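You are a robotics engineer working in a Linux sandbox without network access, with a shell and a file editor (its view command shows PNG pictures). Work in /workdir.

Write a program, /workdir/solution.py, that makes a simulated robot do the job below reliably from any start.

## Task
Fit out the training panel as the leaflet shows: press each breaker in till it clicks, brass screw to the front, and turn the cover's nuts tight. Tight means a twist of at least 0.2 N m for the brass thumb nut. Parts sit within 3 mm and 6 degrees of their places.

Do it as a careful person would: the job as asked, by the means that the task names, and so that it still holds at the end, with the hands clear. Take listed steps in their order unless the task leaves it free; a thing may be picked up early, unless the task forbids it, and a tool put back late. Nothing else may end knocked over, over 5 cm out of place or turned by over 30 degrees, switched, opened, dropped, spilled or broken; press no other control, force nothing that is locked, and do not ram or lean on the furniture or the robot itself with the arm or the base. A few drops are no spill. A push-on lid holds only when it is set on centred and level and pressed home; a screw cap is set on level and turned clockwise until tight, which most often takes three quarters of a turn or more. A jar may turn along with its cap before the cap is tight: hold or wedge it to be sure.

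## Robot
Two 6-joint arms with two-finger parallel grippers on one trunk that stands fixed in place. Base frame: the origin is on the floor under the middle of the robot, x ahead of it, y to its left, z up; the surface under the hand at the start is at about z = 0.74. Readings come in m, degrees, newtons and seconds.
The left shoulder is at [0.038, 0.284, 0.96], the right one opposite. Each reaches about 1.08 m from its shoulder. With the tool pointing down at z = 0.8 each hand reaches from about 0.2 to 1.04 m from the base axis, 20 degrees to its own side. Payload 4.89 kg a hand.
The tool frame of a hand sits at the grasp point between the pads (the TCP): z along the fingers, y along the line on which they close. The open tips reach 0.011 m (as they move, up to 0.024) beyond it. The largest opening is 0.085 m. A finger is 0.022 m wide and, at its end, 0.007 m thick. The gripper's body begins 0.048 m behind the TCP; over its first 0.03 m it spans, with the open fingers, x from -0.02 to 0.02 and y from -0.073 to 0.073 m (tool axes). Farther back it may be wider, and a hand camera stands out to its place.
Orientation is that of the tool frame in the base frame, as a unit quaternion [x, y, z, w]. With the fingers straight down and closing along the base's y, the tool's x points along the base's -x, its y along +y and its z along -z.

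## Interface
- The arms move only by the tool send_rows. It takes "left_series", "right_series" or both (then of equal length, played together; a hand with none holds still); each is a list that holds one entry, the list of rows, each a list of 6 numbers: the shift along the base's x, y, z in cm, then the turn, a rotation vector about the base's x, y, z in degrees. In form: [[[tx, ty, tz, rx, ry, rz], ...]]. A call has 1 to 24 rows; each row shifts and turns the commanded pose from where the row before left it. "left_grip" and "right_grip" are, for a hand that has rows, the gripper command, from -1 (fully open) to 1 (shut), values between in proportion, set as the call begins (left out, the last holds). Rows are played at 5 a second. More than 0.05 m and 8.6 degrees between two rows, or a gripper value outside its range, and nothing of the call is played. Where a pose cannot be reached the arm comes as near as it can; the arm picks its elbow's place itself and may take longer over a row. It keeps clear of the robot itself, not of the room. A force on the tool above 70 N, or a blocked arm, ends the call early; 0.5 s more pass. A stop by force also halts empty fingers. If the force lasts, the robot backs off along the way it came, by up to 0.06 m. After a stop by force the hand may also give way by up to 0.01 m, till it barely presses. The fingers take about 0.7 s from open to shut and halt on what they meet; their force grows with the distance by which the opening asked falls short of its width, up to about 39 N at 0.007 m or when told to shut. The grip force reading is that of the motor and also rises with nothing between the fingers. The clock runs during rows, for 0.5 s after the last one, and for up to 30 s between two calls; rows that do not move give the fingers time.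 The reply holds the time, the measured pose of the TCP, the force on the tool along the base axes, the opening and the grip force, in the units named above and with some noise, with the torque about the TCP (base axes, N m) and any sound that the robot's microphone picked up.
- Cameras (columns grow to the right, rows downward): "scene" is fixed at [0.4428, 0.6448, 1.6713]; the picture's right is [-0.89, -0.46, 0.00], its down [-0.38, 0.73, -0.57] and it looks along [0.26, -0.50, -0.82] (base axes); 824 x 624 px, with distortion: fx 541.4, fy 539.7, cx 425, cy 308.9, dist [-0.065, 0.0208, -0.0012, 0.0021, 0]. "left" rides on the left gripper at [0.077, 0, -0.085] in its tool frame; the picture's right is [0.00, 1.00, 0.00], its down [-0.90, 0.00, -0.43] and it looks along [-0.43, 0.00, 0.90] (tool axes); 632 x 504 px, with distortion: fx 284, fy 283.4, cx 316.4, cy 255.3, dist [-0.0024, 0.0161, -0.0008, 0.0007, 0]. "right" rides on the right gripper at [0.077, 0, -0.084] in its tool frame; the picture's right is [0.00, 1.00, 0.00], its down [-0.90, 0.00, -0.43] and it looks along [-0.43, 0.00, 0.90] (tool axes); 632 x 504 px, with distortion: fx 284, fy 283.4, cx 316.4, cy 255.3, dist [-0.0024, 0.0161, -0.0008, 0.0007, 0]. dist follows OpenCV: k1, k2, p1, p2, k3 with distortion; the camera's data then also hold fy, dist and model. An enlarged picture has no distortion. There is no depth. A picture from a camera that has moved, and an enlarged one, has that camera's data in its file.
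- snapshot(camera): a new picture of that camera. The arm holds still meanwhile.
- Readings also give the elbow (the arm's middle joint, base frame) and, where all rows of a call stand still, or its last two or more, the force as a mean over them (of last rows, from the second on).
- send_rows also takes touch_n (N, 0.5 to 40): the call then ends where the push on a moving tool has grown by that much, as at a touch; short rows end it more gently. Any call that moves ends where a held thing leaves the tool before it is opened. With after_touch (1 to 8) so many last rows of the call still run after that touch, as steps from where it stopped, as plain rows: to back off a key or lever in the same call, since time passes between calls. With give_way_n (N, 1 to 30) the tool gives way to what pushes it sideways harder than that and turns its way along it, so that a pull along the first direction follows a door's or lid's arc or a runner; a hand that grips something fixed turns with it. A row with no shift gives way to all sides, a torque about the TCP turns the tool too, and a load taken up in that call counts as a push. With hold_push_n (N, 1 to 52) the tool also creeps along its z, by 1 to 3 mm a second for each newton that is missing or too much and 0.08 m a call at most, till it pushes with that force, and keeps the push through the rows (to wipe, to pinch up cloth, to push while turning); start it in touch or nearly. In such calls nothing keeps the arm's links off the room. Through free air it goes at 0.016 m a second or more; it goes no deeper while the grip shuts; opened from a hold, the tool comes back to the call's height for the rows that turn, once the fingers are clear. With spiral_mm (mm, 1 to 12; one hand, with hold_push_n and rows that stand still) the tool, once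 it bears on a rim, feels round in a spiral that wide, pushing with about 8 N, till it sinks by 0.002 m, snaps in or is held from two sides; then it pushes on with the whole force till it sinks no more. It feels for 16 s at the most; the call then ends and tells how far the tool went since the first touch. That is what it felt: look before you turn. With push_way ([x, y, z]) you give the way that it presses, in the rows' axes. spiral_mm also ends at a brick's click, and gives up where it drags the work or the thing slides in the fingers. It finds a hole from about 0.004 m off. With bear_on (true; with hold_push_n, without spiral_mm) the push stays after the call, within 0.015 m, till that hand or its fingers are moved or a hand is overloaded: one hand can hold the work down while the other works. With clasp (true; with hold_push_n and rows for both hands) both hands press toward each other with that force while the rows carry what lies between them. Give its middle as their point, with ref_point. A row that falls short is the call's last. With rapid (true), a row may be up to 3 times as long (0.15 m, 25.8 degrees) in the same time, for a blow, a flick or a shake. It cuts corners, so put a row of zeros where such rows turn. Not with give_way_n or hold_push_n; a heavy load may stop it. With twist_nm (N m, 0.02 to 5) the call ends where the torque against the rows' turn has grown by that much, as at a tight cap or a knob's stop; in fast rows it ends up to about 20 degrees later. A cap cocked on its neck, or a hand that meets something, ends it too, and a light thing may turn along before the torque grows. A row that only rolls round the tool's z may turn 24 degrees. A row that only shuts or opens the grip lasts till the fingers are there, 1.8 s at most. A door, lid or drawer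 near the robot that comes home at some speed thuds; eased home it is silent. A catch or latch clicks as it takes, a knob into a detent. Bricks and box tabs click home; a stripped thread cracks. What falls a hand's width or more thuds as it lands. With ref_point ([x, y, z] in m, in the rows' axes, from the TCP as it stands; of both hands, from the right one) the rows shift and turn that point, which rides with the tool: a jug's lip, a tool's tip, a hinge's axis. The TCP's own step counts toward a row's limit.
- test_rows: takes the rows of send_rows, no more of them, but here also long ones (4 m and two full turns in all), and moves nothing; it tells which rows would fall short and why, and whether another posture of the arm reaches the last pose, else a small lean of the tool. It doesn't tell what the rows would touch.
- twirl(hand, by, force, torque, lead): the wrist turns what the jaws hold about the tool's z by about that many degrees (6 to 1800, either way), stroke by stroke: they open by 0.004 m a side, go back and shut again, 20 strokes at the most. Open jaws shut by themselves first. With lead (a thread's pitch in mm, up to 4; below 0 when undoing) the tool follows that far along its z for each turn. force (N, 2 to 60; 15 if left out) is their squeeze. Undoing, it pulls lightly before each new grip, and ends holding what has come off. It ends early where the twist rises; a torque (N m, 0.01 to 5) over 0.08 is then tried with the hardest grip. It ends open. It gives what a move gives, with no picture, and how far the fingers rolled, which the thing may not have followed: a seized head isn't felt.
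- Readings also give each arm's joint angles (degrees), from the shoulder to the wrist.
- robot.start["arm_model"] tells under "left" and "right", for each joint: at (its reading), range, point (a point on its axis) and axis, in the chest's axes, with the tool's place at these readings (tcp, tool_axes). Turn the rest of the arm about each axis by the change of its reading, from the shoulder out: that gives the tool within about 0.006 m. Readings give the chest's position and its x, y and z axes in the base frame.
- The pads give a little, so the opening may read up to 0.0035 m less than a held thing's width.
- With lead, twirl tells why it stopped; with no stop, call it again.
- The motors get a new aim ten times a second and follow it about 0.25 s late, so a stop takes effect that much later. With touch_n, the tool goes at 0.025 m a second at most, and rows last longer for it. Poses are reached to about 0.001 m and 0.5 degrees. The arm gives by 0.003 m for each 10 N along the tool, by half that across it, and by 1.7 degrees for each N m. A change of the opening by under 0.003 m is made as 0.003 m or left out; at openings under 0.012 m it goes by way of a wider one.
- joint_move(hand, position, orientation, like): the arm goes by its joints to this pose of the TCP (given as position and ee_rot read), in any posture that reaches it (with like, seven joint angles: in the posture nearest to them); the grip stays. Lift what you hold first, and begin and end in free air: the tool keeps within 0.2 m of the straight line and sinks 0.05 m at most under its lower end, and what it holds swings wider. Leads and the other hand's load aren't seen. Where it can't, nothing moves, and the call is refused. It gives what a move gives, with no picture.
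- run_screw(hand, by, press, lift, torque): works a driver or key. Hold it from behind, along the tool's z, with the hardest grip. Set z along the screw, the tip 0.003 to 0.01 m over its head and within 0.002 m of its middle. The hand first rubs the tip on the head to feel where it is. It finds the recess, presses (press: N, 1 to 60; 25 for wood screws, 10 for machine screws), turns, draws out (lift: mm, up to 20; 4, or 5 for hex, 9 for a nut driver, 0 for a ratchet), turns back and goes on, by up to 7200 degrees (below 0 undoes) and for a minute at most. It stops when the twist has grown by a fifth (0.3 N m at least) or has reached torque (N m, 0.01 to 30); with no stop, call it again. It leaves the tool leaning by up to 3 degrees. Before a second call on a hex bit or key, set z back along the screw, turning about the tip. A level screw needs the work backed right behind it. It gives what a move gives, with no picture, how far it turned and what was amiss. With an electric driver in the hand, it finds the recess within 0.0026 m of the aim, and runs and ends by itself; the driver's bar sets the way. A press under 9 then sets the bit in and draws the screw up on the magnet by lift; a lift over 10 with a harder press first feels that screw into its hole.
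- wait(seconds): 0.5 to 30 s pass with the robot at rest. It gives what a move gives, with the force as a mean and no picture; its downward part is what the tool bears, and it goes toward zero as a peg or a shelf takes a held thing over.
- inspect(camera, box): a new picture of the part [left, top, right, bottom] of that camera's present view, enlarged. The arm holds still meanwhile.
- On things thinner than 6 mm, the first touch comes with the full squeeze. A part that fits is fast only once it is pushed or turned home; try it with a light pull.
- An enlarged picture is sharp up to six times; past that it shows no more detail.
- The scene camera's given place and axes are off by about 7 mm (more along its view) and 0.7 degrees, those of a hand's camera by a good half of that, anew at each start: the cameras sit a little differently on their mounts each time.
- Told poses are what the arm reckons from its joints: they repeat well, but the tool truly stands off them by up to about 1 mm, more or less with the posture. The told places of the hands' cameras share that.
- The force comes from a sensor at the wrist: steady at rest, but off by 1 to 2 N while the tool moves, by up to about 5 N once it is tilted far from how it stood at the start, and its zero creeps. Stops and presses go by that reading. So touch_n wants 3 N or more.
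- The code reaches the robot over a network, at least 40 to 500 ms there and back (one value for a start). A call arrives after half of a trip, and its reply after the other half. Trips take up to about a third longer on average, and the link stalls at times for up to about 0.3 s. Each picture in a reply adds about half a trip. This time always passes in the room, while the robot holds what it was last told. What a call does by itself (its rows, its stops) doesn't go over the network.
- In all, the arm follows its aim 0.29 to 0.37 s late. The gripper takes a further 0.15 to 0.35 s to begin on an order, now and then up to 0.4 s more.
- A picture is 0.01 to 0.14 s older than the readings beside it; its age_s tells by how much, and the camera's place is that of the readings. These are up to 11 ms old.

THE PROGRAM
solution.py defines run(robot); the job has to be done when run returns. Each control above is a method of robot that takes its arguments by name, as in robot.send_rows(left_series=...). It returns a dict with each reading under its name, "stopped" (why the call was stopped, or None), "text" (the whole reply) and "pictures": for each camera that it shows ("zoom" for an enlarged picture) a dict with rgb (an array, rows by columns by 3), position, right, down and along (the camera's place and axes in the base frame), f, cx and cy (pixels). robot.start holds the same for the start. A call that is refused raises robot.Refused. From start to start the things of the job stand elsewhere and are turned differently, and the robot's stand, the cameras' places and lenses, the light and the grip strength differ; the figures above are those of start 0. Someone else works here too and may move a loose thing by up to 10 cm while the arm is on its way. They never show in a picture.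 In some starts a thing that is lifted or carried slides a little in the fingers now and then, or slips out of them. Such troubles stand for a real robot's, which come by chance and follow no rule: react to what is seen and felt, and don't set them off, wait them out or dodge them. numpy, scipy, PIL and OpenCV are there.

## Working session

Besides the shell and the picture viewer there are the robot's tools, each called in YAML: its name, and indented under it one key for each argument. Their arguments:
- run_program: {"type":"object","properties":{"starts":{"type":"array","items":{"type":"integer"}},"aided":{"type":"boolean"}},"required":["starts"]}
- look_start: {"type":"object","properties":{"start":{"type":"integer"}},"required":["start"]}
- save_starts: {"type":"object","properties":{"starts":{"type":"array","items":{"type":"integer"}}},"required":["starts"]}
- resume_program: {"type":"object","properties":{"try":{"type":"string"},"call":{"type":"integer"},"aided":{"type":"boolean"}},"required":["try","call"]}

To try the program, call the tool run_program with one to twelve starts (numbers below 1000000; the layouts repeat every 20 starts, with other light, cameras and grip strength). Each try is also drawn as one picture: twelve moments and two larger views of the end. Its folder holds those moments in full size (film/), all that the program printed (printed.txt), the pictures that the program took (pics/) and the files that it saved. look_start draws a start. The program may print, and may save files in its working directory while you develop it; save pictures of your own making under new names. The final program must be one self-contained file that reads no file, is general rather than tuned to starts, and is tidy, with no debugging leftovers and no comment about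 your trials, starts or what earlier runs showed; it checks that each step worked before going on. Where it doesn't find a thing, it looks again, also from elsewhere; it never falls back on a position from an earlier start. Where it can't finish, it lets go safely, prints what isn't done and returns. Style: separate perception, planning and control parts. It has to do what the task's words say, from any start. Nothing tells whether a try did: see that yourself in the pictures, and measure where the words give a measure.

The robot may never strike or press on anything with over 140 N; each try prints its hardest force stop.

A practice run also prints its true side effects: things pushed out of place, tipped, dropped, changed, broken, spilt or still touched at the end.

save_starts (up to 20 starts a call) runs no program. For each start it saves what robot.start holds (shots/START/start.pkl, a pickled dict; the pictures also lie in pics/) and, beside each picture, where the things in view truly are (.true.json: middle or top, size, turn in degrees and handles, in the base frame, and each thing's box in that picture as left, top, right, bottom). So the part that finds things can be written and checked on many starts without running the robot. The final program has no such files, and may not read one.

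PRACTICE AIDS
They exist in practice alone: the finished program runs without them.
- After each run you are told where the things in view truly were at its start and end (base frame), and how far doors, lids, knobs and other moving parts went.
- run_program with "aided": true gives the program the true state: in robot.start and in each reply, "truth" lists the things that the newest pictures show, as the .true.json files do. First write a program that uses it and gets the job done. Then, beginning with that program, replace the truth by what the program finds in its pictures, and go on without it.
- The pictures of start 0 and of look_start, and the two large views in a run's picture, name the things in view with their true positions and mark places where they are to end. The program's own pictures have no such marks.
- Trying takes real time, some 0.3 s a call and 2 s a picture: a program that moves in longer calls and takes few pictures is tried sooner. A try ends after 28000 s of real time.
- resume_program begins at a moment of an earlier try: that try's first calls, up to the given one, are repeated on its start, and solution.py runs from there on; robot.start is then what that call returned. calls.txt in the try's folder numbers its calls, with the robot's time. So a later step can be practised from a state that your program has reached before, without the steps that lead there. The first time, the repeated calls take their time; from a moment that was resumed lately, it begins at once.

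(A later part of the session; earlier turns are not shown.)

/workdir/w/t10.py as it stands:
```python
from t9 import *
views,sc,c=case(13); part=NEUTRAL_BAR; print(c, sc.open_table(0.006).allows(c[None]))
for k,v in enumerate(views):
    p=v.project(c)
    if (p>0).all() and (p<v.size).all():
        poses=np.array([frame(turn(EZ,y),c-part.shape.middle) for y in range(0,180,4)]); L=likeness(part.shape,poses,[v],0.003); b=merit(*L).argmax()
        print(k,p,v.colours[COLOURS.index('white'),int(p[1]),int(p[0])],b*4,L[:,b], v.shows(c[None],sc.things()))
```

run_program:
  starts: [20,21,23,24,25,26,29,30,33,34,35,36]

```text
start 20: the simulator could not run this start; take another

start 21: the program ran to its end; ended at 1266 s after 376 calls; force stops 0; side effects: none; picture: runs/011_start21/film.png
truly, at the start (base frame, m): training panel middle [0.684, 0.116, 0.776], turned -83.0 degrees; neutral bar middle [0.65, 0.382, 0.762], turned 0.0 degrees; ground bar middle [0.65, 0.338, 0.762], turned 0.0 degrees; panel cover middle [0.725, 0.494, 0.774], turned 0.0 degrees; main breaker middle [0.753, -0.118, 0.783], turned -90.0 degrees; twenty amp breaker middle [0.633, -0.154, 0.783], turned -90.0 degrees; fifteen amp breaker middle [0.743, -0.258, 0.761], turned -97.0 degrees; ground fault breaker middle [0.753, -0.308, 0.783], turned -90.0 degrees; fifteen amp breaker middle [0.753, -0.196, 0.783], turned -90.0 degrees; twenty amp breaker middle [0.633, -0.258, 0.783], turned -90.0 degrees; twenty amp breaker middle [0.633, -0.102, 0.783], turned -90.0 degrees; ground fault breaker middle [0.633, -0.206, 0.783], turned -90.0 degrees; fifteen amp breaker middle [0.642, -0.317, 0.761], turned -93.0 degrees; brass thumb nut middle [0.76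, 0.36, 0.759], turned -90.0 degrees; brass thumb nut middle [0.841, 0.365, 0.759], turned 115.0 degrees; breaker board middle [0.695, -0.206, 0.744], turned -90.0 degrees
truly, at the end (base frame, m): training panel middle [0.684, 0.116, 0.776], turned -83.0 degrees; neutral bar middle [0.736, 0.205, 0.761], turned -83.0 degrees; ground bar middle [0.633, 0.027, 0.761], turned -83.0 degrees; panel cover middle [0.684, 0.116, 0.812], turned -83.0 degrees; main breaker middle [0.669, 0.241, 0.784], turned -83.0 degrees; twenty amp breaker middle [0.674, 0.199, 0.784], turned -83.0 degrees; fifteen amp breaker middle [0.702, -0.023, 0.784], turned -83.0 degrees; ground fault breaker middle [0.698, 0.005, 0.784], turned -83.0 degrees; fifteen amp breaker middle [0.677, 0.172, 0.784], turned -83.0 degrees; twenty amp breaker middle [0.695, 0.033, 0.784], turned -82.0 degrees; twenty amp breaker middle [0.691, 0.061, 0.784], turned -83.0 degrees; ground fault breaker middle [0.681, 0.144, 0.784], turned -83.0 degrees; fifteen amp breaker middle [0.688, 0.088, 0.784], turned -83.0 degrees; brass thumb nut middle [0.623, 0.108, 0.809], turned -107.0 degrees; brass thumb nut middle [0.746, 0.124, 0.809], turned 92.0 degrees; cover board middle [0.725, 0.446, 0.749], turned -90.0 degrees
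Looking again: the fingers did not close on the ground bar.
The panel is fitted out.

start 23: the simulator could not run this start; take another

start 24: the program did not end by itself; ended at 108 s after 45 calls; force stops 0; side effects: none; picture: runs/011_start24/film.png
truly, at the start (base frame, m): training panel middle [0.67, -0.008, 0.776], turned -8.0 degrees; neutral bar middle [0.534, 0.234, 0.753], turned -64.0 degrees; ground bar middle [0.651, 0.202, 0.758], turned 161.0 degrees; panel cover middle [0.725, 0.394, 0.774], turned 0.0 degrees; main breaker middle [0.752, -0.25, 0.783], turned -93.0 degrees; twenty amp breaker middle [0.63, -0.279, 0.783], turned -93.0 degrees; fifteen amp breaker middle [0.744, -0.384, 0.783], turned -93.0 degrees; ground fault breaker middle [0.741, -0.439, 0.783], turned -93.0 degrees; fifteen amp breaker middle [0.747, -0.328, 0.783], turned -93.0 degrees; twenty amp breaker middle [0.624, -0.382, 0.783], turned -93.0 degrees; twenty amp breaker middle [0.633, -0.227, 0.783], turned -93.0 degrees; ground fault breaker middle [0.627, -0.331, 0.783], turned -93.0 degrees; fifteen amp breaker middle [0.621, -0.434, 0.783], turned -93.0 degrees; brass thumb nut middle [0.76, 0.26, 0.759], turned -90.0 degrees; brass thumb nut middle [0.83, 0.26, 0.759], turned -90.0 degrees; breaker board middle [0.689, -0.334, 0.744], turned -93.0 degrees
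truly, at the end (base frame, m): training panel middle [0.67, -0.008, 0.776], turned -8.0 degrees; neutral bar middle [0.534, 0.234, 0.753], turned -64.0 degrees; ground bar middle [0.651, 0.202, 0.758], turned 161.0 degrees; panel cover middle [0.725, 0.394, 0.774], turned 0.0 degrees; main breaker middle [0.752, -0.25, 0.783], turned -93.0 degrees; twenty amp breaker middle [0.63, -0.279, 0.783], turned -93.0 degrees; fifteen amp breaker middle [0.744, -0.384, 0.783], turned -93.0 degrees; ground fault breaker middle [0.741, -0.439, 0.783], turned -93.0 degrees; fifteen amp breaker middle [0.747, -0.328, 0.783], turned -93.0 degrees; twenty amp breaker middle [0.624, -0.382, 0.783], turned -93.0 degrees; twenty amp breaker middle [0.633, -0.227, 0.783], turned -93.0 degrees; ground fault breaker middle [0.627, -0.331, 0.783], turned -93.0 degrees; fifteen amp breaker middle [0.621, -0.434, 0.783], turned -93.0 degrees; brass thumb nut middle [0.76, 0.26, 0.759], turned -90.0 degrees; brass thumb nut middle [0.83, 0.26, 0.759], turned -90.0 degrees; panel leaflet middle [0.969, -0.031, 0.873], turned -89.0 degrees

start 25: the simulator could not run this start; take another

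start 26: the program ran to its end; ended at 1283 s after 369 calls; force stops 0; side effects: none; picture: runs/011_start26/film.png
truly, at the start (base frame, m): training panel middle [0.736, 0.071, 0.776], turned 73.0 degrees; neutral bar middle [0.667, 0.326, 0.762], turned 5.0 degrees; ground bar middle [0.7, 0.288, 0.762], turned 0.0 degrees; panel cover middle [0.775, 0.444, 0.774], turned 0.0 degrees; main breaker middle [0.78, -0.202, 0.783], turned -77.0 degrees; twenty amp breaker middle [0.671, -0.264, 0.783], turned -77.0 degrees; fifteen amp breaker middle [0.81, -0.333, 0.783], turned -77.0 degrees; ground fault breaker middle [0.825, -0.407, 0.761], turned -114.0 degrees; fifteen amp breaker middle [0.798, -0.278, 0.783], turned -77.0 degrees; twenty amp breaker middle [0.694, -0.366, 0.783], turned -77.0 degrees; twenty amp breaker middle [0.66, -0.213, 0.783], turned -77.0 degrees; ground fault breaker middle [0.683, -0.315, 0.783], turned -77.0 degrees; fifteen amp breaker middle [0.724, -0.419, 0.761], turned -162.0 degrees; brass thumb nut middle [0.81, 0.31, 0.759], turned -90.0 degrees; brass thumb nut middle [0.896, 0.325, 0.759], turned -32.0 degrees; breaker board middle [0.743, -0.301, 0.744], turned -77.0 degrees
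truly, at the end (base frame, m): training panel middle [0.736, 0.071, 0.776], turned 73.0 degrees; neutral bar middle [0.653, 0.011, 0.761], turned -107.0 degrees; ground bar middle [0.819, 0.131, 0.761], turned 73.0 degrees; panel cover middle [0.737, 0.071, 0.812], turned -107.0 degrees; main breaker middle [0.699, -0.049, 0.784], turned 73.0 degrees; twenty amp breaker middle [0.761, 0.151, 0.784], turned 73.0 degrees; fifteen amp breaker middle [0.72, 0.017, 0.784], turned 73.0 degrees; ground fault breaker middle [0.769, 0.178, 0.784], turned 73.0 degrees; fifteen amp breaker middle [0.744, 0.098, 0.784], turned 73.0 degrees; twenty amp breaker middle [0.711, -0.009, 0.784], turned 73.0 degrees; twenty amp breaker middle [0.752, 0.125, 0.784], turned 73.0 degrees; ground fault breaker middle [0.728, 0.044, 0.784], turned 73.0 degrees; fifteen amp breaker middle [0.777, 0.205, 0.784], turned 73.0 degrees; brass thumb nut middle [0.677, 0.089, 0.809], turned -128.0 degrees; brass thumb nut middle [0.795, 0.053, 0.809], turned -70.0 degrees
The panel is fitted out.

start 29: the simulator could not run this start; take another

start 30: the program ran to its end; ended at 1249 s after 343 calls; force stops 0; side effects: none; picture: runs/011_start30/film.png
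truly, at the start (base frame, m): training panel middle [0.601, 0.066, 0.776], turned 153.0 degrees; neutral bar middle [0.519, 0.346, 0.762], turned -3.0 degrees; ground bar middle [0.583, 0.291, 0.762], turned -2.0 degrees; panel cover middle [0.664, 0.444, 0.774], turned -2.0 degrees; main breaker middle [0.703, -0.168, 0.783], turned -90.0 degrees; twenty amp breaker middle [0.583, -0.204, 0.783], turned -90.0 degrees; fifteen amp breaker middle [0.691, -0.295, 0.761], turned 84.0 degrees; ground fault breaker middle [0.703, -0.358, 0.783], turned -90.0 degrees; fifteen amp breaker middle [0.703, -0.246, 0.783], turned -90.0 degrees; twenty amp breaker middle [0.583, -0.308, 0.783], turned -90.0 degrees; twenty amp breaker middle [0.585, -0.135, 0.761], turned 87.0 degrees; ground fault breaker middle [0.583, -0.256, 0.783], turned -90.0 degrees; fifteen amp breaker middle [0.583, -0.36, 0.783], turned -90.0 degrees; brass thumb nut middle [0.694, 0.309, 0.759], turned -92.0 degrees; brass thumb nut middle [0.77, 0.322, 0.759], turned 5.0 degrees; breaker board middle [0.645, -0.256, 0.744], turned -90.0 degrees
truly, at the end (base frame, m): training panel middle [0.601, 0.065, 0.776], turned 153.0 degrees; neutral bar middle [0.646, -0.027, 0.761], turned -27.0 degrees; ground bar middle [0.557, 0.158, 0.761], turned -27.0 degrees; panel cover middle [0.602, 0.065, 0.812], turned -27.0 degrees; main breaker middle [0.713, 0.008, 0.784], turned 153.0 degrees; twenty amp breaker middle [0.676, 0.027, 0.784], turned 153.0 degrees; fifteen amp breaker middle [0.476, 0.129, 0.784], turned 153.0 degrees; ground fault breaker middle [0.501, 0.117, 0.784], turned 153.0 degrees; fifteen amp breaker middle [0.651, 0.04, 0.784], turned 153.0 degrees; twenty amp breaker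 middle [0.551, 0.091, 0.784], turned 153.0 degrees; twenty amp breaker middle [0.526, 0.104, 0.784], turned 153.0 degrees; ground fault breaker middle [0.626, 0.053, 0.784], turned 153.0 degrees; fifteen amp breaker middle [0.576, 0.078, 0.784], turned 153.0 degrees; brass thumb nut middle [0.629, 0.121, 0.809], turned -135.0 degrees; brass thumb nut middle [0.573, 0.01, 0.809], turned -49.0 degrees; cover board middle [0.662, 0.396, 0.749], turned -92.0 degrees
The panel is fitted out.

start 33: the simulator could not run this start; take another

start 34: the program did not end by itself; ended at 148 s after 48 calls; force stops 0; side effects: none; picture: runs/011_start34/film.png
truly, at the start (base frame, m): training panel middle [0.748, 0.067, 0.776], turned -88.0 degrees; neutral bar middle [0.752, 0.335, 0.762], turned -179.0 degrees; ground bar middle [0.748, 0.281, 0.762], turned 4.0 degrees; panel cover middle [0.812, 0.442, 0.774], turned 4.0 degrees; main breaker middle [0.866, -0.183, 0.783], turned -93.0 degrees; twenty amp breaker middle [0.744, -0.214, 0.783], turned -93.0 degrees; fifteen amp breaker middle [0.86, -0.317, 0.783], turned -93.0 degrees; ground fault breaker middle [0.872, -0.378, 0.761], turned 20.0 degrees; fifteen amp breaker middle [0.862, -0.261, 0.783], turned -93.0 degrees; twenty amp breaker middle [0.74, -0.318, 0.783], turned -93.0 degrees; twenty amp breaker middle [0.746, -0.162, 0.783], turned -93.0 degrees; ground fault breaker middle [0.742, -0.266, 0.783], turned -93.0 degrees; fifteen amp breaker middle [0.737, -0.37, 0.783], turned -93.0 degrees; brass thumb nut middle [0.856, 0.311, 0.759], turned -86.0 degrees; brass thumb nut middle [0.936, 0.306, 0.759], turned 42.0 degrees; cover board middle [0.815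, 0.394, 0.749], turned -86.0 degrees
truly, at the end (base frame, m): training panel middle [0.748, 0.067, 0.776], turned -88.0 degrees; neutral bar middle [0.752, 0.335, 0.762], turned -179.0 degrees; ground bar middle [0.748, 0.281, 0.762], turned 4.0 degrees; panel cover middle [0.812, 0.442, 0.774], turned 4.0 degrees; main breaker middle [0.866, -0.183, 0.783], turned -93.0 degrees; twenty amp breaker middle [0.744, -0.214, 0.783], turned -93.0 degrees; fifteen amp breaker middle [0.86, -0.317, 0.783], turned -93.0 degrees; ground fault breaker middle [0.872, -0.378, 0.761], turned 20.0 degrees; fifteen amp breaker middle [0.862, -0.261, 0.783], turned -93.0 degrees; twenty amp breaker middle [0.74, -0.318, 0.783], turned -93.0 degrees; twenty amp breaker middle [0.746, -0.162, 0.783], turned -93.0 degrees; ground fault breaker middle [0.742, -0.266, 0.783], turned -93.0 degrees; fifteen amp breaker middle [0.737, -0.37, 0.783], turned -93.0 degrees; brass thumb nut middle [0.856, 0.311, 0.759], turned -86.0 degrees; brass thumb nut middle [0.936, 0.306, 0.759], turned 42.0 degrees; panel leaflet middle [1.085, 0.05, 0.873], turned -90.0 degrees

start 35: the program ran to its end; ended at 1221 s after 355 calls; force stops 0; side effects: none; picture: runs/011_start35/film.png
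truly, at the start (base frame, m): training panel middle [0.606, 0.019, 0.776], turned 127.0 degrees; neutral bar middle [0.6, 0.282, 0.762], turned 0.0 degrees; ground bar middle [0.511, 0.252, 0.76], turned -178.0 degrees; panel cover middle [0.675, 0.394, 0.774], turned 0.0 degrees; main breaker middle [0.694, -0.247, 0.783], turned -84.0 degrees; twenty amp breaker middle [0.578, -0.295, 0.783], turned -84.0 degrees; fifteen amp breaker middle [0.707, -0.381, 0.783], turned -84.0 degrees; ground fault breaker middle [0.712, -0.436, 0.783], turned -84.0 degrees; fifteen amp breaker middle [0.701, -0.325, 0.783], turned -84.0 degrees; twenty amp breaker middle [0.561, -0.402, 0.761], turned -108.0 degrees; twenty amp breaker middle [0.573, -0.243, 0.783], turned -84.0 degrees; ground fault breaker middle [0.583, -0.346, 0.783], turned -84.0 degrees; fifteen amp breaker middle [0.593, -0.45, 0.783], turned -84.0 degrees; brass thumb nut middle [0.71, 0.26, 0.759], turned -90.0 degrees; brass thumb nut middle [0.762, 0.266, 0.759], turned 159.0 degrees; cover board middle [0.675, 0.346, 0.749], turned -90.0 degrees
truly, at the end (base frame, m): training panel middle [0.606, 0.019, 0.776], turned 127.0 degrees; neutral bar middle [0.606, -0.084, 0.761], turned -53.0 degrees; ground bar middle [0.605, 0.122, 0.761], turned 127.0 degrees; panel cover middle [0.606, 0.018, 0.812], turned -53.0 degrees; main breaker middle [0.682, -0.081, 0.784], turned 127.0 degrees; twenty amp breaker middle [0.572, 0.063, 0.784], turned 128.0 degrees; fifteen amp breaker middle [0.589, 0.041, 0.784], turned 127.0 degrees; ground fault breaker middle [0.623, -0.003, 0.784], turned 127.0 degrees; fifteen amp breaker middle [0.521, 0.13, 0.784], turned 127.0 degrees; twenty amp breaker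 middle [0.555, 0.086, 0.784], turned 127.0 degrees; twenty amp breaker middle [0.657, -0.048, 0.784], turned 127.0 degrees; ground fault breaker middle [0.538, 0.108, 0.784], turned 127.0 degrees; fifteen amp breaker middle [0.64, -0.026, 0.784], turned 127.0 degrees; brass thumb nut middle [0.556, -0.019, 0.809], turned -167.0 degrees; brass thumb nut middle [0.655, 0.056, 0.809], turned 156.0 degrees; folded blue t-shirt middle [0.454, 0.806, 0.769], turned -89.0 degrees
The panel is fitted out.

start 36: the simulator could not run this start; take another
```

```bash
cd /workdir && ls runs | tail -20 && for s in 24 34; do echo == $s; ls runs/011_start$s | head -40; tail -20 runs/011_start$s/printed.txt; tail -8 runs/011_start$s/log.txt | cut -c1-250; tail -3 runs/011_start$s/calls.txt; done; free -g; ls runs/011_start20 2>/dev/null
```

```text
008_start4
008_start5
008_start6
009_start4
010_start11
010_start2
010_start7
010_start8
011_start20
011_start21
011_start23
011_start24
011_start25
011_start26
011_start29
011_start30
011_start33
011_start34
011_start35
011_start36
== 24
calls.txt
film
film.png
log.txt
pics
printed.txt
solution.py
v0.pkl
v1.pkl
v10.pkl
v11.pkl
v12.pkl
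v13.pkl
v14.pkl
v15.pkl
v16.pkl
v17.pkl
v18.pkl
v19.pkl
v2.pkl
v20.pkl
v3.pkl
v4.pkl
v5.pkl
v6.pkl
v7.pkl
v8.pkl
v9.pkl
  38   94.7     r send_ 9 {'right_grip': -1.0} at [-50.8  16.5 169. ] F [0.7 0.6 0.8] w 85.2   
  39   94.7   view 17
  40   99.8     r send_ 18 {'right_grip': -1.0} at [ 33.3  30.  259. ] F [ 0.2  0.4 -0.4] w 85.2   
  41   99.8   view 18
  42  104.8     r send_ 17 {'right_grip': -1.0} at [ 11.2 -52.3 169.9] F [0.5 0.6 0.2] w 85.2   
  43  104.8   view 19
  44  108.1     r send_ 9 {'right_grip': -1.0} at [-42.4  21.7 228.7] F [ 0.1 -1.4 -0.9] w 85.2   
  45  108.1   view 20
43 105.1 s inspect
44 108.1 s send_rows
45 108.4 s inspect
== 34
calls.txt
film
film.png
log.txt
pics
printed.txt
solution.py
v0.pkl
v1.pkl
v10.pkl
v11.pkl
v12.pkl
v13.pkl
v14.pkl
v15.pkl
v16.pkl
v17.pkl
v18.pkl
v19.pkl
v2.pkl
v20.pkl
v21.pkl
v3.pkl
v4.pkl
v5.pkl
v6.pkl
v7.pkl
v8.pkl
v9.pkl
  46  141.9     r send_ 19 {} at [ 578.7 -343.5  320.8] F [0.5 0.  0.2] w 85.1   
  47  147.2     l send_ 19 {'left_grip': -1.0} at [ 25.  152.9 409.5] F [-1.9  1.3 -0.5] w 85.1   
  48  147.2   view 21
  48  147.2   locate leaflet merit 0.70 share 1.00 moved [12.   2.5  4. ] [ 0.   1.1 -0.9]
  48  147.2 detect cover 1.3s [(0.94, [812.0, 441.0, 773.0], -176, 0)]
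  48  147.2 detect red breaker 8.2s [(0.51, [746.0, -214.0, 782.0], -93, 0), (0.47, [748.0, -163.0, 782.0], -93, 0), (0.45, [741.0, -318.0, 785.0], -90, 0)]
  48  147.2 detect blue breaker 9.9s [(0.51, [863.0, -262.0, 783.0], -93, 0), (0.49, [738.0, -371.0, 786.0], -92, 0), (0.47, [861.0, -319.0, 783.0], -93, 0)]
  48  147.2 detect yellow breaker 3.8s [(0.66, [874.0, -379.0, 762.0], 149, 90), (0.58, [743.0, -266.0, 782.0], -93, 1)]
46 141.9 s send_rows
47 147.2 s send_rows
48 147.8 s inspect
               total        used        free      shared  buff/cache   available
Mem:               3           0           3           0           0           3
Swap:              0           0           0
log.txt
pics
printed.txt
solution.py
v0.pkl
v1.pkl
v2.pkl
v3.pkl
v4.pkl
v5.pkl
v6.pkl
v7.pkl
```

```bash
cd /workdir && for s in 21 26 30 35; do echo == $s; grep -E "MISHAP|MOVE" runs/011_start$s/log.txt | cut -c1-200; done
```

```text
== 21
  48  161.4 MOVE ('left', 'neutral bar', array([650.2, 379.5, 761.2]), 'tilt', 0, 'grip', 10, 'lean', 0, 'seat', array([-82.,  62.,   8.]))
  67  232.2 MOVE ('left', 'ground bar', array([650.4, 337.5, 761.9]), 'tilt', 1, 'grip', 10, 'lean', 1, 'seat', array([ 82., -62.,   8.]))
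  73  245.7 MISHAP ('the fingers did not close on the ground bar',)
  93  280.8 MOVE ('left', 'ground bar', array([675.8, 390.3, 761. ]), 'tilt', 0, 'grip', 10, 'lean', 0, 'seat', array([ 82., -62.,   8.]))
 112  351.0 MOVE ('left', 'main breaker', array([ 754.7, -119.6,  782.5]), 'tilt', 2, 'grip', 42, 'lean', 2, 'seat', array([-126. ,    0. ,    9.5]))
 129  388.6 MOVE ('left', 'red breaker', array([ 634.9, -154.7,  781.6]), 'tilt', 0, 'grip', 42, 'lean', 0, 'seat', array([-84. ,   0. ,   9.5]))
 147  429.4 MOVE ('right', 'blue breaker', array([ 752.9, -196.9,  782.4]), 'tilt', 1, 'grip', 42, 'lean', 1, 'seat', array([-56. ,   0. ,   9.5]))
 166  475.1 MOVE ('right', 'yellow breaker', array([ 633. , -206.9,  781.4]), 'tilt', 0, 'grip', 42, 'lean', 0, 'seat', array([-28. ,   0. ,   9.5]))
 184  516.5 MOVE ('left', 'red breaker', array([ 633.7, -102.4,  781.6]), 'tilt', 0, 'grip', 42, 'lean', 0, 'seat', array([56. ,  0. ,  9.5]))
 204  565.4 MOVE ('right', 'red breaker', array([ 632. , -258.9,  780.2]), 'tilt', 0, 'grip', 42, 'lean', 0, 'seat', array([84. ,  0. ,  9.5]))
 223  611.1 MOVE ('right', 'yellow breaker', array([ 753.3, -309.5,  783.8]), 'tilt', 0, 'grip', 42, 'lean', 0, 'seat', array([112. ,   0. ,   9.5]))
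 241  652.3 MOVE ('right', 'blue breaker', array([ 641.4, -317.7,  759.1]), 'tilt', 92, 'grip', 42, 'lean', 47, 'relay', array([540., -20., 740.]))
 258  694.5 MOVE ('right', 'blue breaker', array([540.7, -20.4, 774. ]), 'tilt', 0, 'grip', 42, 'lean', 0, 'seat', array([28. ,  0. ,  9.5]))
 278  737.0 MOVE ('right', 'blue breaker', array([ 743.2, -258.1,  759. ]), 'tilt', 90, 'grip', 42, 'lean', 45, 'relay', array([540., -20., 740.]))
 295  780.4 MOVE ('right', 'blue breaker', array([539.7, -19.8, 773.7]), 'tilt', 0, 'grip', 42, 'lean', 0, 'seat', array([140. ,   0. ,   9.5]))
 314  822.1 MOVE ('left', 'cover', array([725.7, 492.7, 773.5]), 'tilt', 0, 'grip', 34, 'lean', 0, 'seat', array([ 0. ,  0. , 55.2]))
 333  865.6 MOVE ('left', 'thumb nut', array([841.5, 362.5, 758.9]), 'tilt', 0, 'grip', 26, 'lean', 0, 'seat', array([ 0. , 62. , 58.2]))
 354 1068.8 MOVE ('left', 'thumb nut', array([760.8, 360.6, 756. ]), 'tilt', 0, 'grip', 26, 'lean', 0, 'seat', array([  0. , -62. ,  58.2]))
== 26
  48  131.1 MOVE ('left', 'neutral bar', array([666.4, 327.9, 763.8]), 'tilt', 3, 'grip', 10, 'lean', 3, 'seat', array([-82.,  62.,   8.]))
  67  205.7 MOVE ('left', 'ground bar', array([698.3, 287.6, 763.2]), 'tilt', 0, 'grip', 10, 'lean', 0, 'seat', array([ 82., -62.,   8.]))
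  86  249.8 MOVE ('right', 'main breaker', array([ 780. , -201.3,  782.1]), 'tilt', 0, 'grip', 42, 'lean', 0, 'seat', array([-126. ,    0. ,    9.5]))
 107  301.5 MOVE ('right', 'red breaker', array([ 694.3, -364.2,  782. ]), 'tilt', 0, 'grip', 42, 'lean', 0, 'seat', array([-84. ,   0. ,   9.5]))
 126  351.3 MOVE ('right', 'blue breaker', array([ 810. , -331.7,  782.9]), 'tilt', 0, 'grip', 42, 'lean', 0, 'seat', array([-56. ,   0. ,   9.5]))
 145  400.6 MOVE ('right', 'yellow breaker', array([ 683.6, -313.8,  781.6]), 'tilt', 0, 'grip', 42, 'lean', 0, 'seat', array([-28. ,   0. ,   9.5]))
 164  449.4 MOVE ('right', 'blue breaker', array([ 798.2, -277.2,  782.2]), 'tilt', 0, 'grip', 42, 'lean', 0, 'seat', array([28. ,  0. ,  9.5]))
 184  498.8 MOVE ('left', 'red breaker', array([ 660.4, -212.1,  782.5]), 'tilt', 0, 'grip', 42, 'lean', 0, 'seat', array([56. ,  0. ,  9.5]))
 203  550.4 MOVE ('right', 'red breaker', array([ 670.4, -265.3,  780.4]), 'tilt', 0, 'grip', 25.0, 'lean', 0, 'relay', array([ 540. , -120. ,  739.9]))
 219  588.5 MOVE ('left', 'red breaker', array([ 540.5, -119.6,  777.6]), 'tilt', 0, 'grip', 42, 'lean', 0, 'seat', array([84. ,  0. ,  9.5]))
 239  638.2 MOVE ('right', 'yellow breaker', array([ 825.5, -406.8,  759. ]), 'tilt', 90, 'grip', 42, 'lean', 30, 'relay', array([ 540. , -120. ,  739.9]))
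 255  679.2 MOVE ('left', 'yellow breaker', array([ 539.6, -119.8,  771.1]), 'tilt', 0, 'grip', 42, 'lean', 0, 'seat', array([112. ,   0. ,   9.5]))
 274  726.9 MOVE ('right', 'blue breaker', array([ 725.6, -416.4,  760.4]), 'tilt', 90, 'grip', 42, 'lean', 45, 'relay', array([ 540. , -120. ,  739.9]))
 290  770.7 MOVE ('left', 'blue breaker', array([ 540.3, -120.1,  775.4]), 'tilt', 0, 'grip', 42, 'lean', 0, 'seat', array([140. ,   0. ,   9.5]))
 310  820.3 MOVE ('left', 'cover', array([774.8, 445.6, 774.7]), 'tilt', 0, 'grip', 34, 'lean', 0, 'seat', array([ 0. ,  0. , 55.2]))
 329  864.2 MOVE ('left', 'thumb nut', array([809.4, 312. , 760.7]), 'tilt', 0, 'grip', 26, 'lean', 0, 'seat', array([ 0. , 62. , 58.2]))
 349 1073.6 MOVE ('left', 'thumb nut', array([894.2, 324.1, 760.9]), 'tilt', 0, 'grip', 26, 'lean', 0, 'seat', array([  0. , -62. ,  58.2]))
== 30
  48  185.8 MOVE ('left', 'neutral bar', array([519.5, 346.5, 762.5]), 'tilt', 0, 'grip', 10, 'lean', 0, 'seat', array([-82.,  62.,   8.]))
  67  257.2 MOVE ('left', 'ground bar', array([583.3, 290.6, 764.6]), 'tilt', 0, 'grip', 10, 'lean', 0, 'seat', array([ 82., -62.,   8.]))
  85  296.4 MOVE ('right', 'main breaker', array([ 703.4, -167.9,  782.2]), 'tilt', 0, 'grip', 42, 'lean', 0, 'seat', array([-126. ,    0. ,    9.5]))
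 104  345.5 MOVE ('right', 'red breaker', array([ 583.3, -204.3,  783.4]), 'tilt', 0, 'grip', 42, 'lean', 0, 'seat', array([-84. ,   0. ,   9.5]))
 123  392.3 MOVE ('right', 'blue breaker', array([ 702.7, -244.9,  782.2]), 'tilt', 0, 'grip', 42, 'lean', 0, 'seat', array([-56. ,   0. ,   9.5]))
 141  437.7 MOVE ('right', 'yellow breaker', array([ 582.6, -254.8,  781.9]), 'tilt', 0, 'grip', 42, 'lean', 0, 'seat', array([-28. ,   0. ,   9.5]))
 158  481.2 MOVE ('right', 'blue breaker', array([ 582.7, -360.2,  783.7]), 'tilt', 6, 'grip', 42, 'lean', 6, 'seat', array([28. ,  0. ,  9.5]))
 176  525.7 MOVE ('right', 'red breaker', array([ 582.7, -306. ,  782. ]), 'tilt', 0, 'grip', 42, 'lean', 0, 'seat', array([56. ,  0. ,  9.5]))
 193  569.3 MOVE ('right', 'yellow breaker', array([ 702.7, -357.9,  784.6]), 'tilt', 0, 'grip', 42, 'lean', 0, 'seat', array([112. ,   0. ,   9.5]))
 211  615.0 MOVE ('right', 'red breaker', array([ 585.2, -133. ,  759.4]), 'tilt', 90, 'grip', 42, 'lean', 45, 'relay', array([500. , -60. , 740.5]))
 226  653.6 MOVE ('right', 'red breaker', array([499.5, -60.4, 774.8]), 'tilt', 0, 'grip', 42, 'lean', 0, 'seat', array([84. ,  0. ,  9.5]))
 245  695.3 MOVE ('right', 'blue breaker', array([ 691.9, -292.7,  758.8]), 'tilt', 90, 'grip', 42, 'lean', 45, 'relay', array([500. , -60. , 740.5]))
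 260  733.8 MOVE ('right', 'blue breaker', array([499.7, -60. , 775. ]), 'tilt', 0, 'grip', 42, 'lean', 0, 'seat', array([140. ,   0. ,   9.5]))
 280  777.5 MOVE ('left', 'cover', array([663.6, 444.6, 775.1]), 'tilt', 0, 'grip', 34, 'lean', 0, 'seat', array([ 0. ,  0. , 55.2]))
 300  823.3 MOVE ('left', 'thumb nut', array([769.6, 322. , 761. ]), 'tilt', 0, 'grip', 26, 'lean', 0, 'seat', array([ 0. , 62. , 58.2]))
 321 1033.4 MOVE ('left', 'thumb nut', array([695.6, 308. , 756.6]), 'tilt', 0, 'grip', 26, 'lean', 0, 'seat', array([  0. , -62. ,  58.2]))
== 35
  48  178.2 MOVE ('left', 'neutral bar', array([600.8, 281.6, 760.6]), 'tilt', 0, 'grip', 10, 'lean', 0, 'seat', array([-82.,  62.,   8.]))
  66  244.2 MOVE ('left', 'ground bar', array([511.5, 252. , 757.2]), 'tilt', 11, 'grip', 10, 'lean', 11, 'seat', array([ 82., -62.,   8.]))
  85  282.4 MOVE ('right', 'main breaker', array([ 693.9, -247.6,  783.1]), 'tilt', 0, 'grip', 42, 'lean', 0, 'seat', array([-126. ,    0. ,    9.5]))
 111  343.8 MOVE ('left', 'red breaker', array([ 573.2, -242.9,  782.4]), 'tilt', 0, 'grip', 42, 'lean', 0, 'seat', array([-84. ,   0. ,   9.5]))
 132  393.7 MOVE ('right', 'blue breaker', array([ 593.2, -450.7,  782.1]), 'tilt', 0, 'grip', 42, 'lean', 0, 'seat', array([-56. ,   0. ,   9.5]))
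 152  442.0 MOVE ('right', 'yellow breaker', array([ 582.4, -347.1,  781.6]), 'tilt', 0, 'grip', 42, 'lean', 0, 'seat', array([-28. ,   0. ,   9.5]))
 155  450.7 MOVE ('right', 'yellow breaker', array([ 712.2, -437. ,  783. ]), 'tilt', 0, 'grip', 42, 'lean', 0, 'seat', array([-28. ,   0. ,   9.5]))
 175  494.3 MOVE ('right', 'blue breaker', array([ 705.8, -382. ,  778.9]), 'tilt', 0, 'grip', 42, 'lean', 0, 'seat', array([28. ,  0. ,  9.5]))
 195  543.1 MOVE ('right', 'red breaker', array([ 577.1, -295.8,  778.6]), 'tilt', 0, 'grip', 42, 'lean', 0, 'seat', array([56. ,  0. ,  9.5]))
 215  592.1 MOVE ('right', 'yellow breaker', array([ 582.7, -347.9,  781.3]), 'tilt', 0, 'grip', 42, 'lean', 0, 'seat', array([112. ,   0. ,   9.5]))
 235  640.9 MOVE ('right', 'blue breaker', array([ 700.5, -326.1,  778.6]), 'tilt', 0, 'grip', 42, 'lean', 0, 'seat', array([140. ,   0. ,   9.5]))
 256  691.1 MOVE ('right', 'red breaker', array([ 560.7, -403.5,  760.4]), 'tilt', 90, 'grip', 42, 'lean', 45, 'relay', array([ 520., -140.,  740.]))
 273  732.4 MOVE ('right', 'red breaker', array([ 519.7, -139.7,  774. ]), 'tilt', 0, 'grip', 42, 'lean', 0, 'seat', array([84. ,  0. ,  9.5]))
 292  772.0 MOVE ('left', 'cover', array([676. , 393.8, 773.2]), 'tilt', 0, 'grip', 34, 'lean', 0, 'seat', array([ 0. ,  0. , 55.2]))
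 312  814.8 MOVE ('left', 'thumb nut', array([710.9, 259.7, 758.6]), 'tilt', 0, 'grip', 26, 'lean', 0, 'seat', array([ 0. , 62. , 58.2]))
 333 1016.9 MOVE ('left', 'thumb nut', array([761.7, 266.8, 759.6]), 'tilt', 0, 'grip', 26, 'lean', 0, 'seat', array([  0. , -62. ,  58.2]))
```

```bash
cd /workdir && for s in 20 23 25 29 33 36 24 34; do echo "== $s $(ls runs/011_start$s | wc -l) files; $(stat -c %y runs/011_start$s/log.txt)"; cat runs/011_start$s/printed.txt | tail -5; tail -2 runs/011_start$s/log.txt | cut -c1-200; done; free -m; nproc; (dmesg 2>/dev/null | tail -5); cat /sys/fs/cgroup/memory.max /sys/fs/cgroup/memory.events /sys/fs/cgroup/memory.peak 2>/dev/null; df -h /workdir /tmp; du -sh runs
```

```text
== 20 12 files; 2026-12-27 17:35:26.091267230 +0000
  17   26.5     l send_ 8 {'left_grip': -1.0} at [ 529.6  110.2 1089.1] F [ 0.2  0.9 -0.5] w 85.2   
  18   26.5   view 7
== 23 13 files; 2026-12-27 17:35:25.568582186 +0000
  19   40.6     l send_ 8 {'left_grip': -1.0} at [ -0.2 -10.2 454.3] F [-0.8  0.6 -0.6] w 85.2   
  20   40.6   view 8
== 25 12 files; 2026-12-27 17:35:27.982562613 +0000
  17   29.5     l send_ 8 {'left_grip': -1.0} at [ 530.4  110.5 1090.4] F [ 0.  -0.2 -0.3] w 85.1   
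  18   29.5   view 7
== 29 12 files; 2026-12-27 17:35:27.384415945 +0000
  17   28.0     l send_ 8 {'left_grip': -1.0} at [ 530.4  109.7 1089.9] F [0.  0.2 0.1] w 85.1   
  18   28.0   view 7
== 33 10 files; 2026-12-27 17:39:12.098619963 +0000
  13   20.4     l send_ 8 {'left_grip': -1.0} at [ 780.   380.2 1090.2] F [-0.3 -0.2  0. ] w 85.1   
  14   20.4   view 5
== 36 12 files; 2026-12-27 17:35:03.928864158 +0000
  17   25.4     l send_ 8 {'left_grip': -1.0} at [ 529.9  110.8 1090. ] F [ 1.1  0.  -0.6] w 85.1   
  18   25.4   view 7
== 24 28 files; 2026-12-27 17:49:17.912773024 +0000
  44  108.1     r send_ 9 {'right_grip': -1.0} at [-42.4  21.7 228.7] F [ 0.1 -1.4 -0.9] w 85.2   
  45  108.1   view 20
== 34 29 files; 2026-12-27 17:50:03.334647431 +0000
  48  147.2 detect blue breaker 9.9s [(0.51, [863.0, -262.0, 783.0], -93, 0), (0.49, [738.0, -371.0, 786.0], -92, 0), (0.47, [861.0, -319.0, 783.0], -93, 0)]
  48  147.2 detect yellow breaker 3.8s [(0.66, [874.0, -379.0, 762.0], 149, 90), (0.58, [743.0, -266.0, 782.0], -93, 1)]
               total        used        free      shared  buff/cache   available
Mem:            3984         313        3733          13         122        3670
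Swap:              0           0           0
2
Filesystem      Size  Used Avail Use% Mounted on
/dev/vda        252G  2.9G   79G   4% /
/dev/vda        252G  2.9G   79G   4% /
1.3G	runs
```

```bash
cd /workdir && cat w/dev.py w/t1.py w/par.sh w/ed.py
```

```text
import sys,glob,pickle,time,os
sys.path.insert(0,'/workdir/w')
from mont import mont
for _f in sorted(glob.glob('/workdir/src/*.py')): exec(compile(open(_f).read(),_f,'exec'))
np.set_printoptions(suppress=True,precision=3,linewidth=170)
S8=[0,1,4,5,6,10,13,14,15,16]
NAMES={'training panel':PANEL,'panel leaflet':LEAFLET,'neutral bar':NEUTRAL_BAR,'ground bar':GROUND_BAR,'panel cover':COVER,'main breaker':MAIN,'twenty amp breaker':BREAKERS[0],'fifteen amp breaker':BREAKERS[1],'ground fault breaker':BREAKERS[2],'brass thumb nut':NUT}
def load8(s):
    L,tr,st=pickle.load(open(f'/workdir/runs/008_start{s}/log.pkl','rb'))
    cams={'left':Camera(),'right':Camera()}; V={}
    for tag,d,o in L:
        k,side=tag.split('_'); v=View(o['pictures']['zoom'],cams[side]); v.side=side; V.setdefault(k,[]).append(v)
    for side,c in cams.items(): c.balance([v for v in V['survey'] if v.side==side])
    return V,cams,[t for t in tr if t['name'] in NAMES],st
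def overlay(v,things,sc=1.5,flip=True):
    im=cv2.resize(v.rgb[...,::-1],None,fx=sc,fy=sc,interpolation=cv2.INTER_CUBIC)
    for t in things:
        P,D=t.shape.edges(carry(inverse(t.pose),v.eye))
        ok=v.shows(carry(t.pose,P)); P,D=P[ok],D[ok]
        a=(v.project(carry(t.pose,P-D*0.6))+0.5)*sc-0.5; b=(v.project(carry(t.pose,P+D*0.6))+0.5)*sc-0.5
        for p,q in zip(a,b): cv2.line(im,tuple((p*16).astype(int).tolist()),tuple((q*16).astype(int).tolist()),(255,0,255),1,cv2.LINE_AA,4)
    return im[::-1,::-1].copy() if flip else im
PARTS={p.name:p for p in NAMES.values()}
def loadv(run,n):
    d=pickle.load(open(f'/workdir/runs/{run}/v{n}.pkl','rb')); p=dict(d['picture']); p['rgb']=cv2.imdecode(p['rgb'],1)
    c=Camera(); c.mount=d['mount']; c.table_colour=d['colour']
    v=View(p,c,hand_things(d['tool'],d['opening'])); v.d=d; v.side=d['side']; v.tool=d['tool']
    v.seats=[Seat(PARTS[n],pl) for n,pl in d['filled']]
    v.things=[Thing(fitted_panel(v.seats) if n=='panel' else PARTS[n],q) for n,q in d['things']]
    v.load=d['load'] and Thing(PARTS[d['load'][0]],d['tool']@d['load'][1])
    return v
def raw(v,sc=1): return cv2.resize(v.rgb[::-1,::-1,::-1],None,fx=sc,fy=sc,interpolation=cv2.INTER_CUBIC)
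from dev import *
for s in map(int,sys.argv[1:]):
    V,cams,tr,st=load8(s); t0=time.time(); sc=Scene(); sc.table=table=Table(V['survey'],0.74); out=[]
    for part,n in [(PANEL,1),(LEAFLET,1)]+STOCK:
        PER=np.ptp(part.yaws) if part is not LEAFLET else 360
        views=V['leafwide']+V['survey'] if part is LEAFLET else V['survey']
        reg=Region(0.74,table.carries) if part is PANEL else Region(0.744,lambda p:~sc.panel.encloses(p,5*MM)) if part is LEAFLET else sc.open_table(0.015 if part is COVER else 0.006)
        R=detect(part,n+1,views,[reg],sc.things())
        T=[t for t in tr if NAMES[t['name']] is part]; txt=[]
        for th,w in R[:n]:
            if part is PANEL: sc.panel=th
            elif part is LEAFLET: sc.leaflet=th
            else: sc.loose.append(th)
            t=min(T,key=lambda t:np.linalg.norm(t['centre']-th.middle))
            e=np.linalg.norm(t['centre']-th.middle)*1000; y=(yaw_of(th.pose)-t['yaw']+PER/2)%PER-PER/2
            bad=(e>(30 if part is LEAFLET else 8 if part is PANEL else 3.5)) or (t['tilt']<45 and abs(y)>3) or (part is not LEAFLET and abs(tilt_of(th.pose)-t['tilt'])>5)
            txt.append(f"{w*100:.0f}"+(f"[e{e:.0f} y{y:.0f} t{tilt_of(th.pose):.0f}/{t['tilt']}]" if bad else ''))
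        out.append(part.name[:4]+' '+' '.join(txt)+'/'+(f'{R[n][1]*100:.0f}' if len(R)>n else '-'))
        if part is LEAFLET:
            P=sc.panel; P.pose=frame(turn(EZ,yaw_of(P.pose)),P.pose[:3,3]); P.pose,rms,k=calibrate(P,V['cal'])
            lf=locate(LEAFLET.shape,sc.leaflet.pose,V['leaf'],spread(8,2)); sc.leaflet.pose=lf.pose
            sc.table=Table(V['survey'],P.pose[2,3])
    print(s,f'{time.time()-t0:.0f}s',' | '.join(out))
    pickle.dump(([(t.part.name,t.pose) for t in sc.things()],{k:c.mount for k,c in cams.items()}),open(f'/tmp/k{s}.pkl','wb'))
#!/bin/bash
# usage: par.sh script starts...
s=$1; shift
export OMP_NUM_THREADS=1 OPENBLAS_NUM_THREADS=1
printf "%s\n" "$@" | xargs -P2 -I{} sh -c "python3 $s {} > /tmp/out_{}.txt 2>&1"
for i in "$@"; do cat /tmp/out_$i.txt; done
def sub(f,a,b,n=1):
    f={'a':'src/a_geometry.py','b':'src/b_shape.py','c':'src/c_models.py','d':'src/d_perception.py','e':'src/e_planning.py','f':'src/f_control.py'}.get(f,f)
    f=f if f.startswith('/') else '/workdir/'+f
    s=open(f).read(); assert s.count(a)>=1,(f,a); assert n==0 or s.count(a)==n,(f,a,s.count(a)); open(f,'w').write(s.replace(a,b))
def between(f,a,b,new):
    f={'a':'src/a_geometry.py','b':'src/b_shape.py','c':'src/c_models.py','d':'src/d_perception.py','e':'src/e_planning.py','f':'src/f_control.py'}.get(f,f)
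    f=f if f.startswith('/') else '/workdir/'+f
    s=open(f).read(); assert s.count(a)==1,(f,a,s.count(a)); i=s.index(a); j=s.index(b,i+1) if b else len(s); open(f,'w').write(s[:i]+new+s[j:])
```

```bash
cd /workdir && sed -n '/ 67 .*MOVE/,/ 93 .*MOVE/p' runs/011_start21/log.txt | cut -c1-260 | grep -v "left_grip': -1.0" | head -50; echo; sed -n '/152 .*MOVE/,/155 .*MOVE/p' runs/011_start35/log.txt | cut -c1-260
```

```text
  67  232.2 MOVE ('left', 'ground bar', array([650.4, 337.5, 761.9]), 'tilt', 1, 'grip', 10, 'lean', 1, 'seat', array([ 82., -62.,   8.]))
  68  236.6     l send_ 12 {'left_grip': 0.41} at [-222.3   -5.6  134.2] F [-0.1  0.2  0.3] w 25.2   
  69  236.6   view 26
  69  236.6   locate ground bar merit 0.90 share 1.00 moved [ 0.2  0.3 -0.4] [-1.2 -0.   0.2]
  70  238.9     l send_ 3 {} at [-224.5   -6.8  118.8] F [-0.6  0.8  0.8] w 25.2   
  71  242.0     l send_ 11 {'touch_n': 7} at [-224.4   -6.9   68.6] F [-0.6  0.6  0.8] w 25.2   
  72  243.9     l send_ 5 {'touch_n': 7} at [-224.1   -6.7   49.4] F [-0.3  0.3  0.6] w 25.2   
  73  245.7     l send_ 1 {'left_grip': 1.0} at [-224.1   -6.7   49.5] F [-0.4  0.2  0.7] w 0.0   
  73  245.7 MISHAP ('the fingers did not close on the ground bar',)
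  74  247.4     l send_ 1 {'left_grip': 0.41} at [-224.1   -6.7   49.5] F [-0.2  0.1  0.9] w 24.8   
  75  250.3     l send_ 10 {} at [-224.    -6.4  133.8] F [-0.3  0.5 -0.1] w 24.8   
  76  253.4     l send_ 10 {} at [-432.8 -215.1  318.8] F [-0.3  0.3  0.5] w 24.8   
  77  255.8     r send_ 7 {'right_grip': -1.0} at [ 399.2 -243.3  349.9] F [ 0.1 -0.9  0.4] w 85.3   
  78  255.8   view 27
  79  258.9     r send_ 8 {'right_grip': -1.0} at [429.9   5.2 349.2] F [-0.4 -0.2 -0.2] w 85.3   
  80  258.9   view 28
  81  262.2     r send_ 8 {'right_grip': -1.0} at [161.9  37.1 350.7] F [ 0.  -0.1  0.3] w 85.3   
  82  262.2   view 29
  83  265.3     r send_ 8 {'right_grip': -1.0} at [ 131.8 -210.4  349.1] F [ 0.   0.1 -0.1] w 85.3   
  84  265.3   view 30
  85  269.6     r send_ 14 {} at [ 600.  -336.8  319.3] F [-0.4 -0.2  0.3] w 85.3   
  87  271.4   view 31
  89  274.5   view 32
  91  277.7   view 33
  93  280.8   view 34
  93  280.8   locate panel merit 0.60 share 1.00 moved [ 1.7 -0.5 -0.4] [-0. -0.  0.]
  93  280.8 detect cover 1.5s [(0.91, [726.0, 493.0, 773.0], 180, 0)]
  93  280.8 detect red breaker 8.9s [(0.55, [633.0, -105.0, 784.0], -91, 0), (0.53, [635.0, -155.0, 782.0], -91, 0), (0.49, [632.0, -261.0, 784.0], -91, 0)]
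  93  280.8 detect blue breaker 5.2s [(0.66, [642.0, -320.0, 762.0], 47, 91), (0.59, [752.0, -198.0, 783.0], -90, 0), (0.58, [742.0, -258.0, 759.0], 81, 99)]
  93  280.8 detect yellow breaker 4.3s [(0.74, [753.0, -309.0, 784.0], -90, 0), (0.57, [635.0, -207.0, 781.0], -90, 0)]
  93  280.8 detect main breaker 11.0s [(0.52, [755.0, -120.0, 783.0], -90, 2)]
  93  280.8 detect ground bar 5.0s [(0.48, [676.0, 390.0, 761.0], 10, 0)]
  93  280.8 detect thumb nut 2.8s [(0.76, [842.0, 363.0, 759.0], 10, 0), (0.7, [762.0, 357.0, 761.0], 9, 11)]
  93  280.8 MOVE ('left', 'ground bar', array([675.8, 390.3, 761. ]), 'tilt', 0, 'grip', 10, 'lean', 0, 'seat', array([ 82., -62.,   8.]))

 152  442.0 MOVE ('right', 'yellow breaker', array([ 582.4, -347.1,  781.6]), 'tilt', 0, 'grip', 42, 'lean', 0, 'seat', array([-28. ,   0. ,   9.5]))
 153  448.6     r send_ 24 {'right_grip': -0.34} at [-237.1  199.6  161.8] F [-0.3  0.   1.1] w 57.1   
 154  450.7     r send_ 6 {'right_grip': -0.34} at [-274.9  241.   161.8] F [0.4 0.3 1.1] w 57.1   
 155  450.7   view 43
 155  450.7   locate yellow breaker merit 0.82 share 1.00 moved [ 0.4 -0.7 -0.4] [-0.5 -0.9  0.2]
 155  450.7   locate red breaker merit 0.84 share 0.77 moved [0.2 0.3 0.4] [ 0.  -0.  -0.2]
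 155  450.7   locate red breaker merit 0.78 share 1.00 moved [-0.4 -2.5 -2.7] [-1.1 -0.1 -0.1]
 155  450.7 MOVE ('right', 'yellow breaker', array([ 712.2, -437. ,  783. ]), 'tilt', 0, 'grip', 42, 'lean', 0, 'seat', array([-28. ,   0. ,   9.5]))
```

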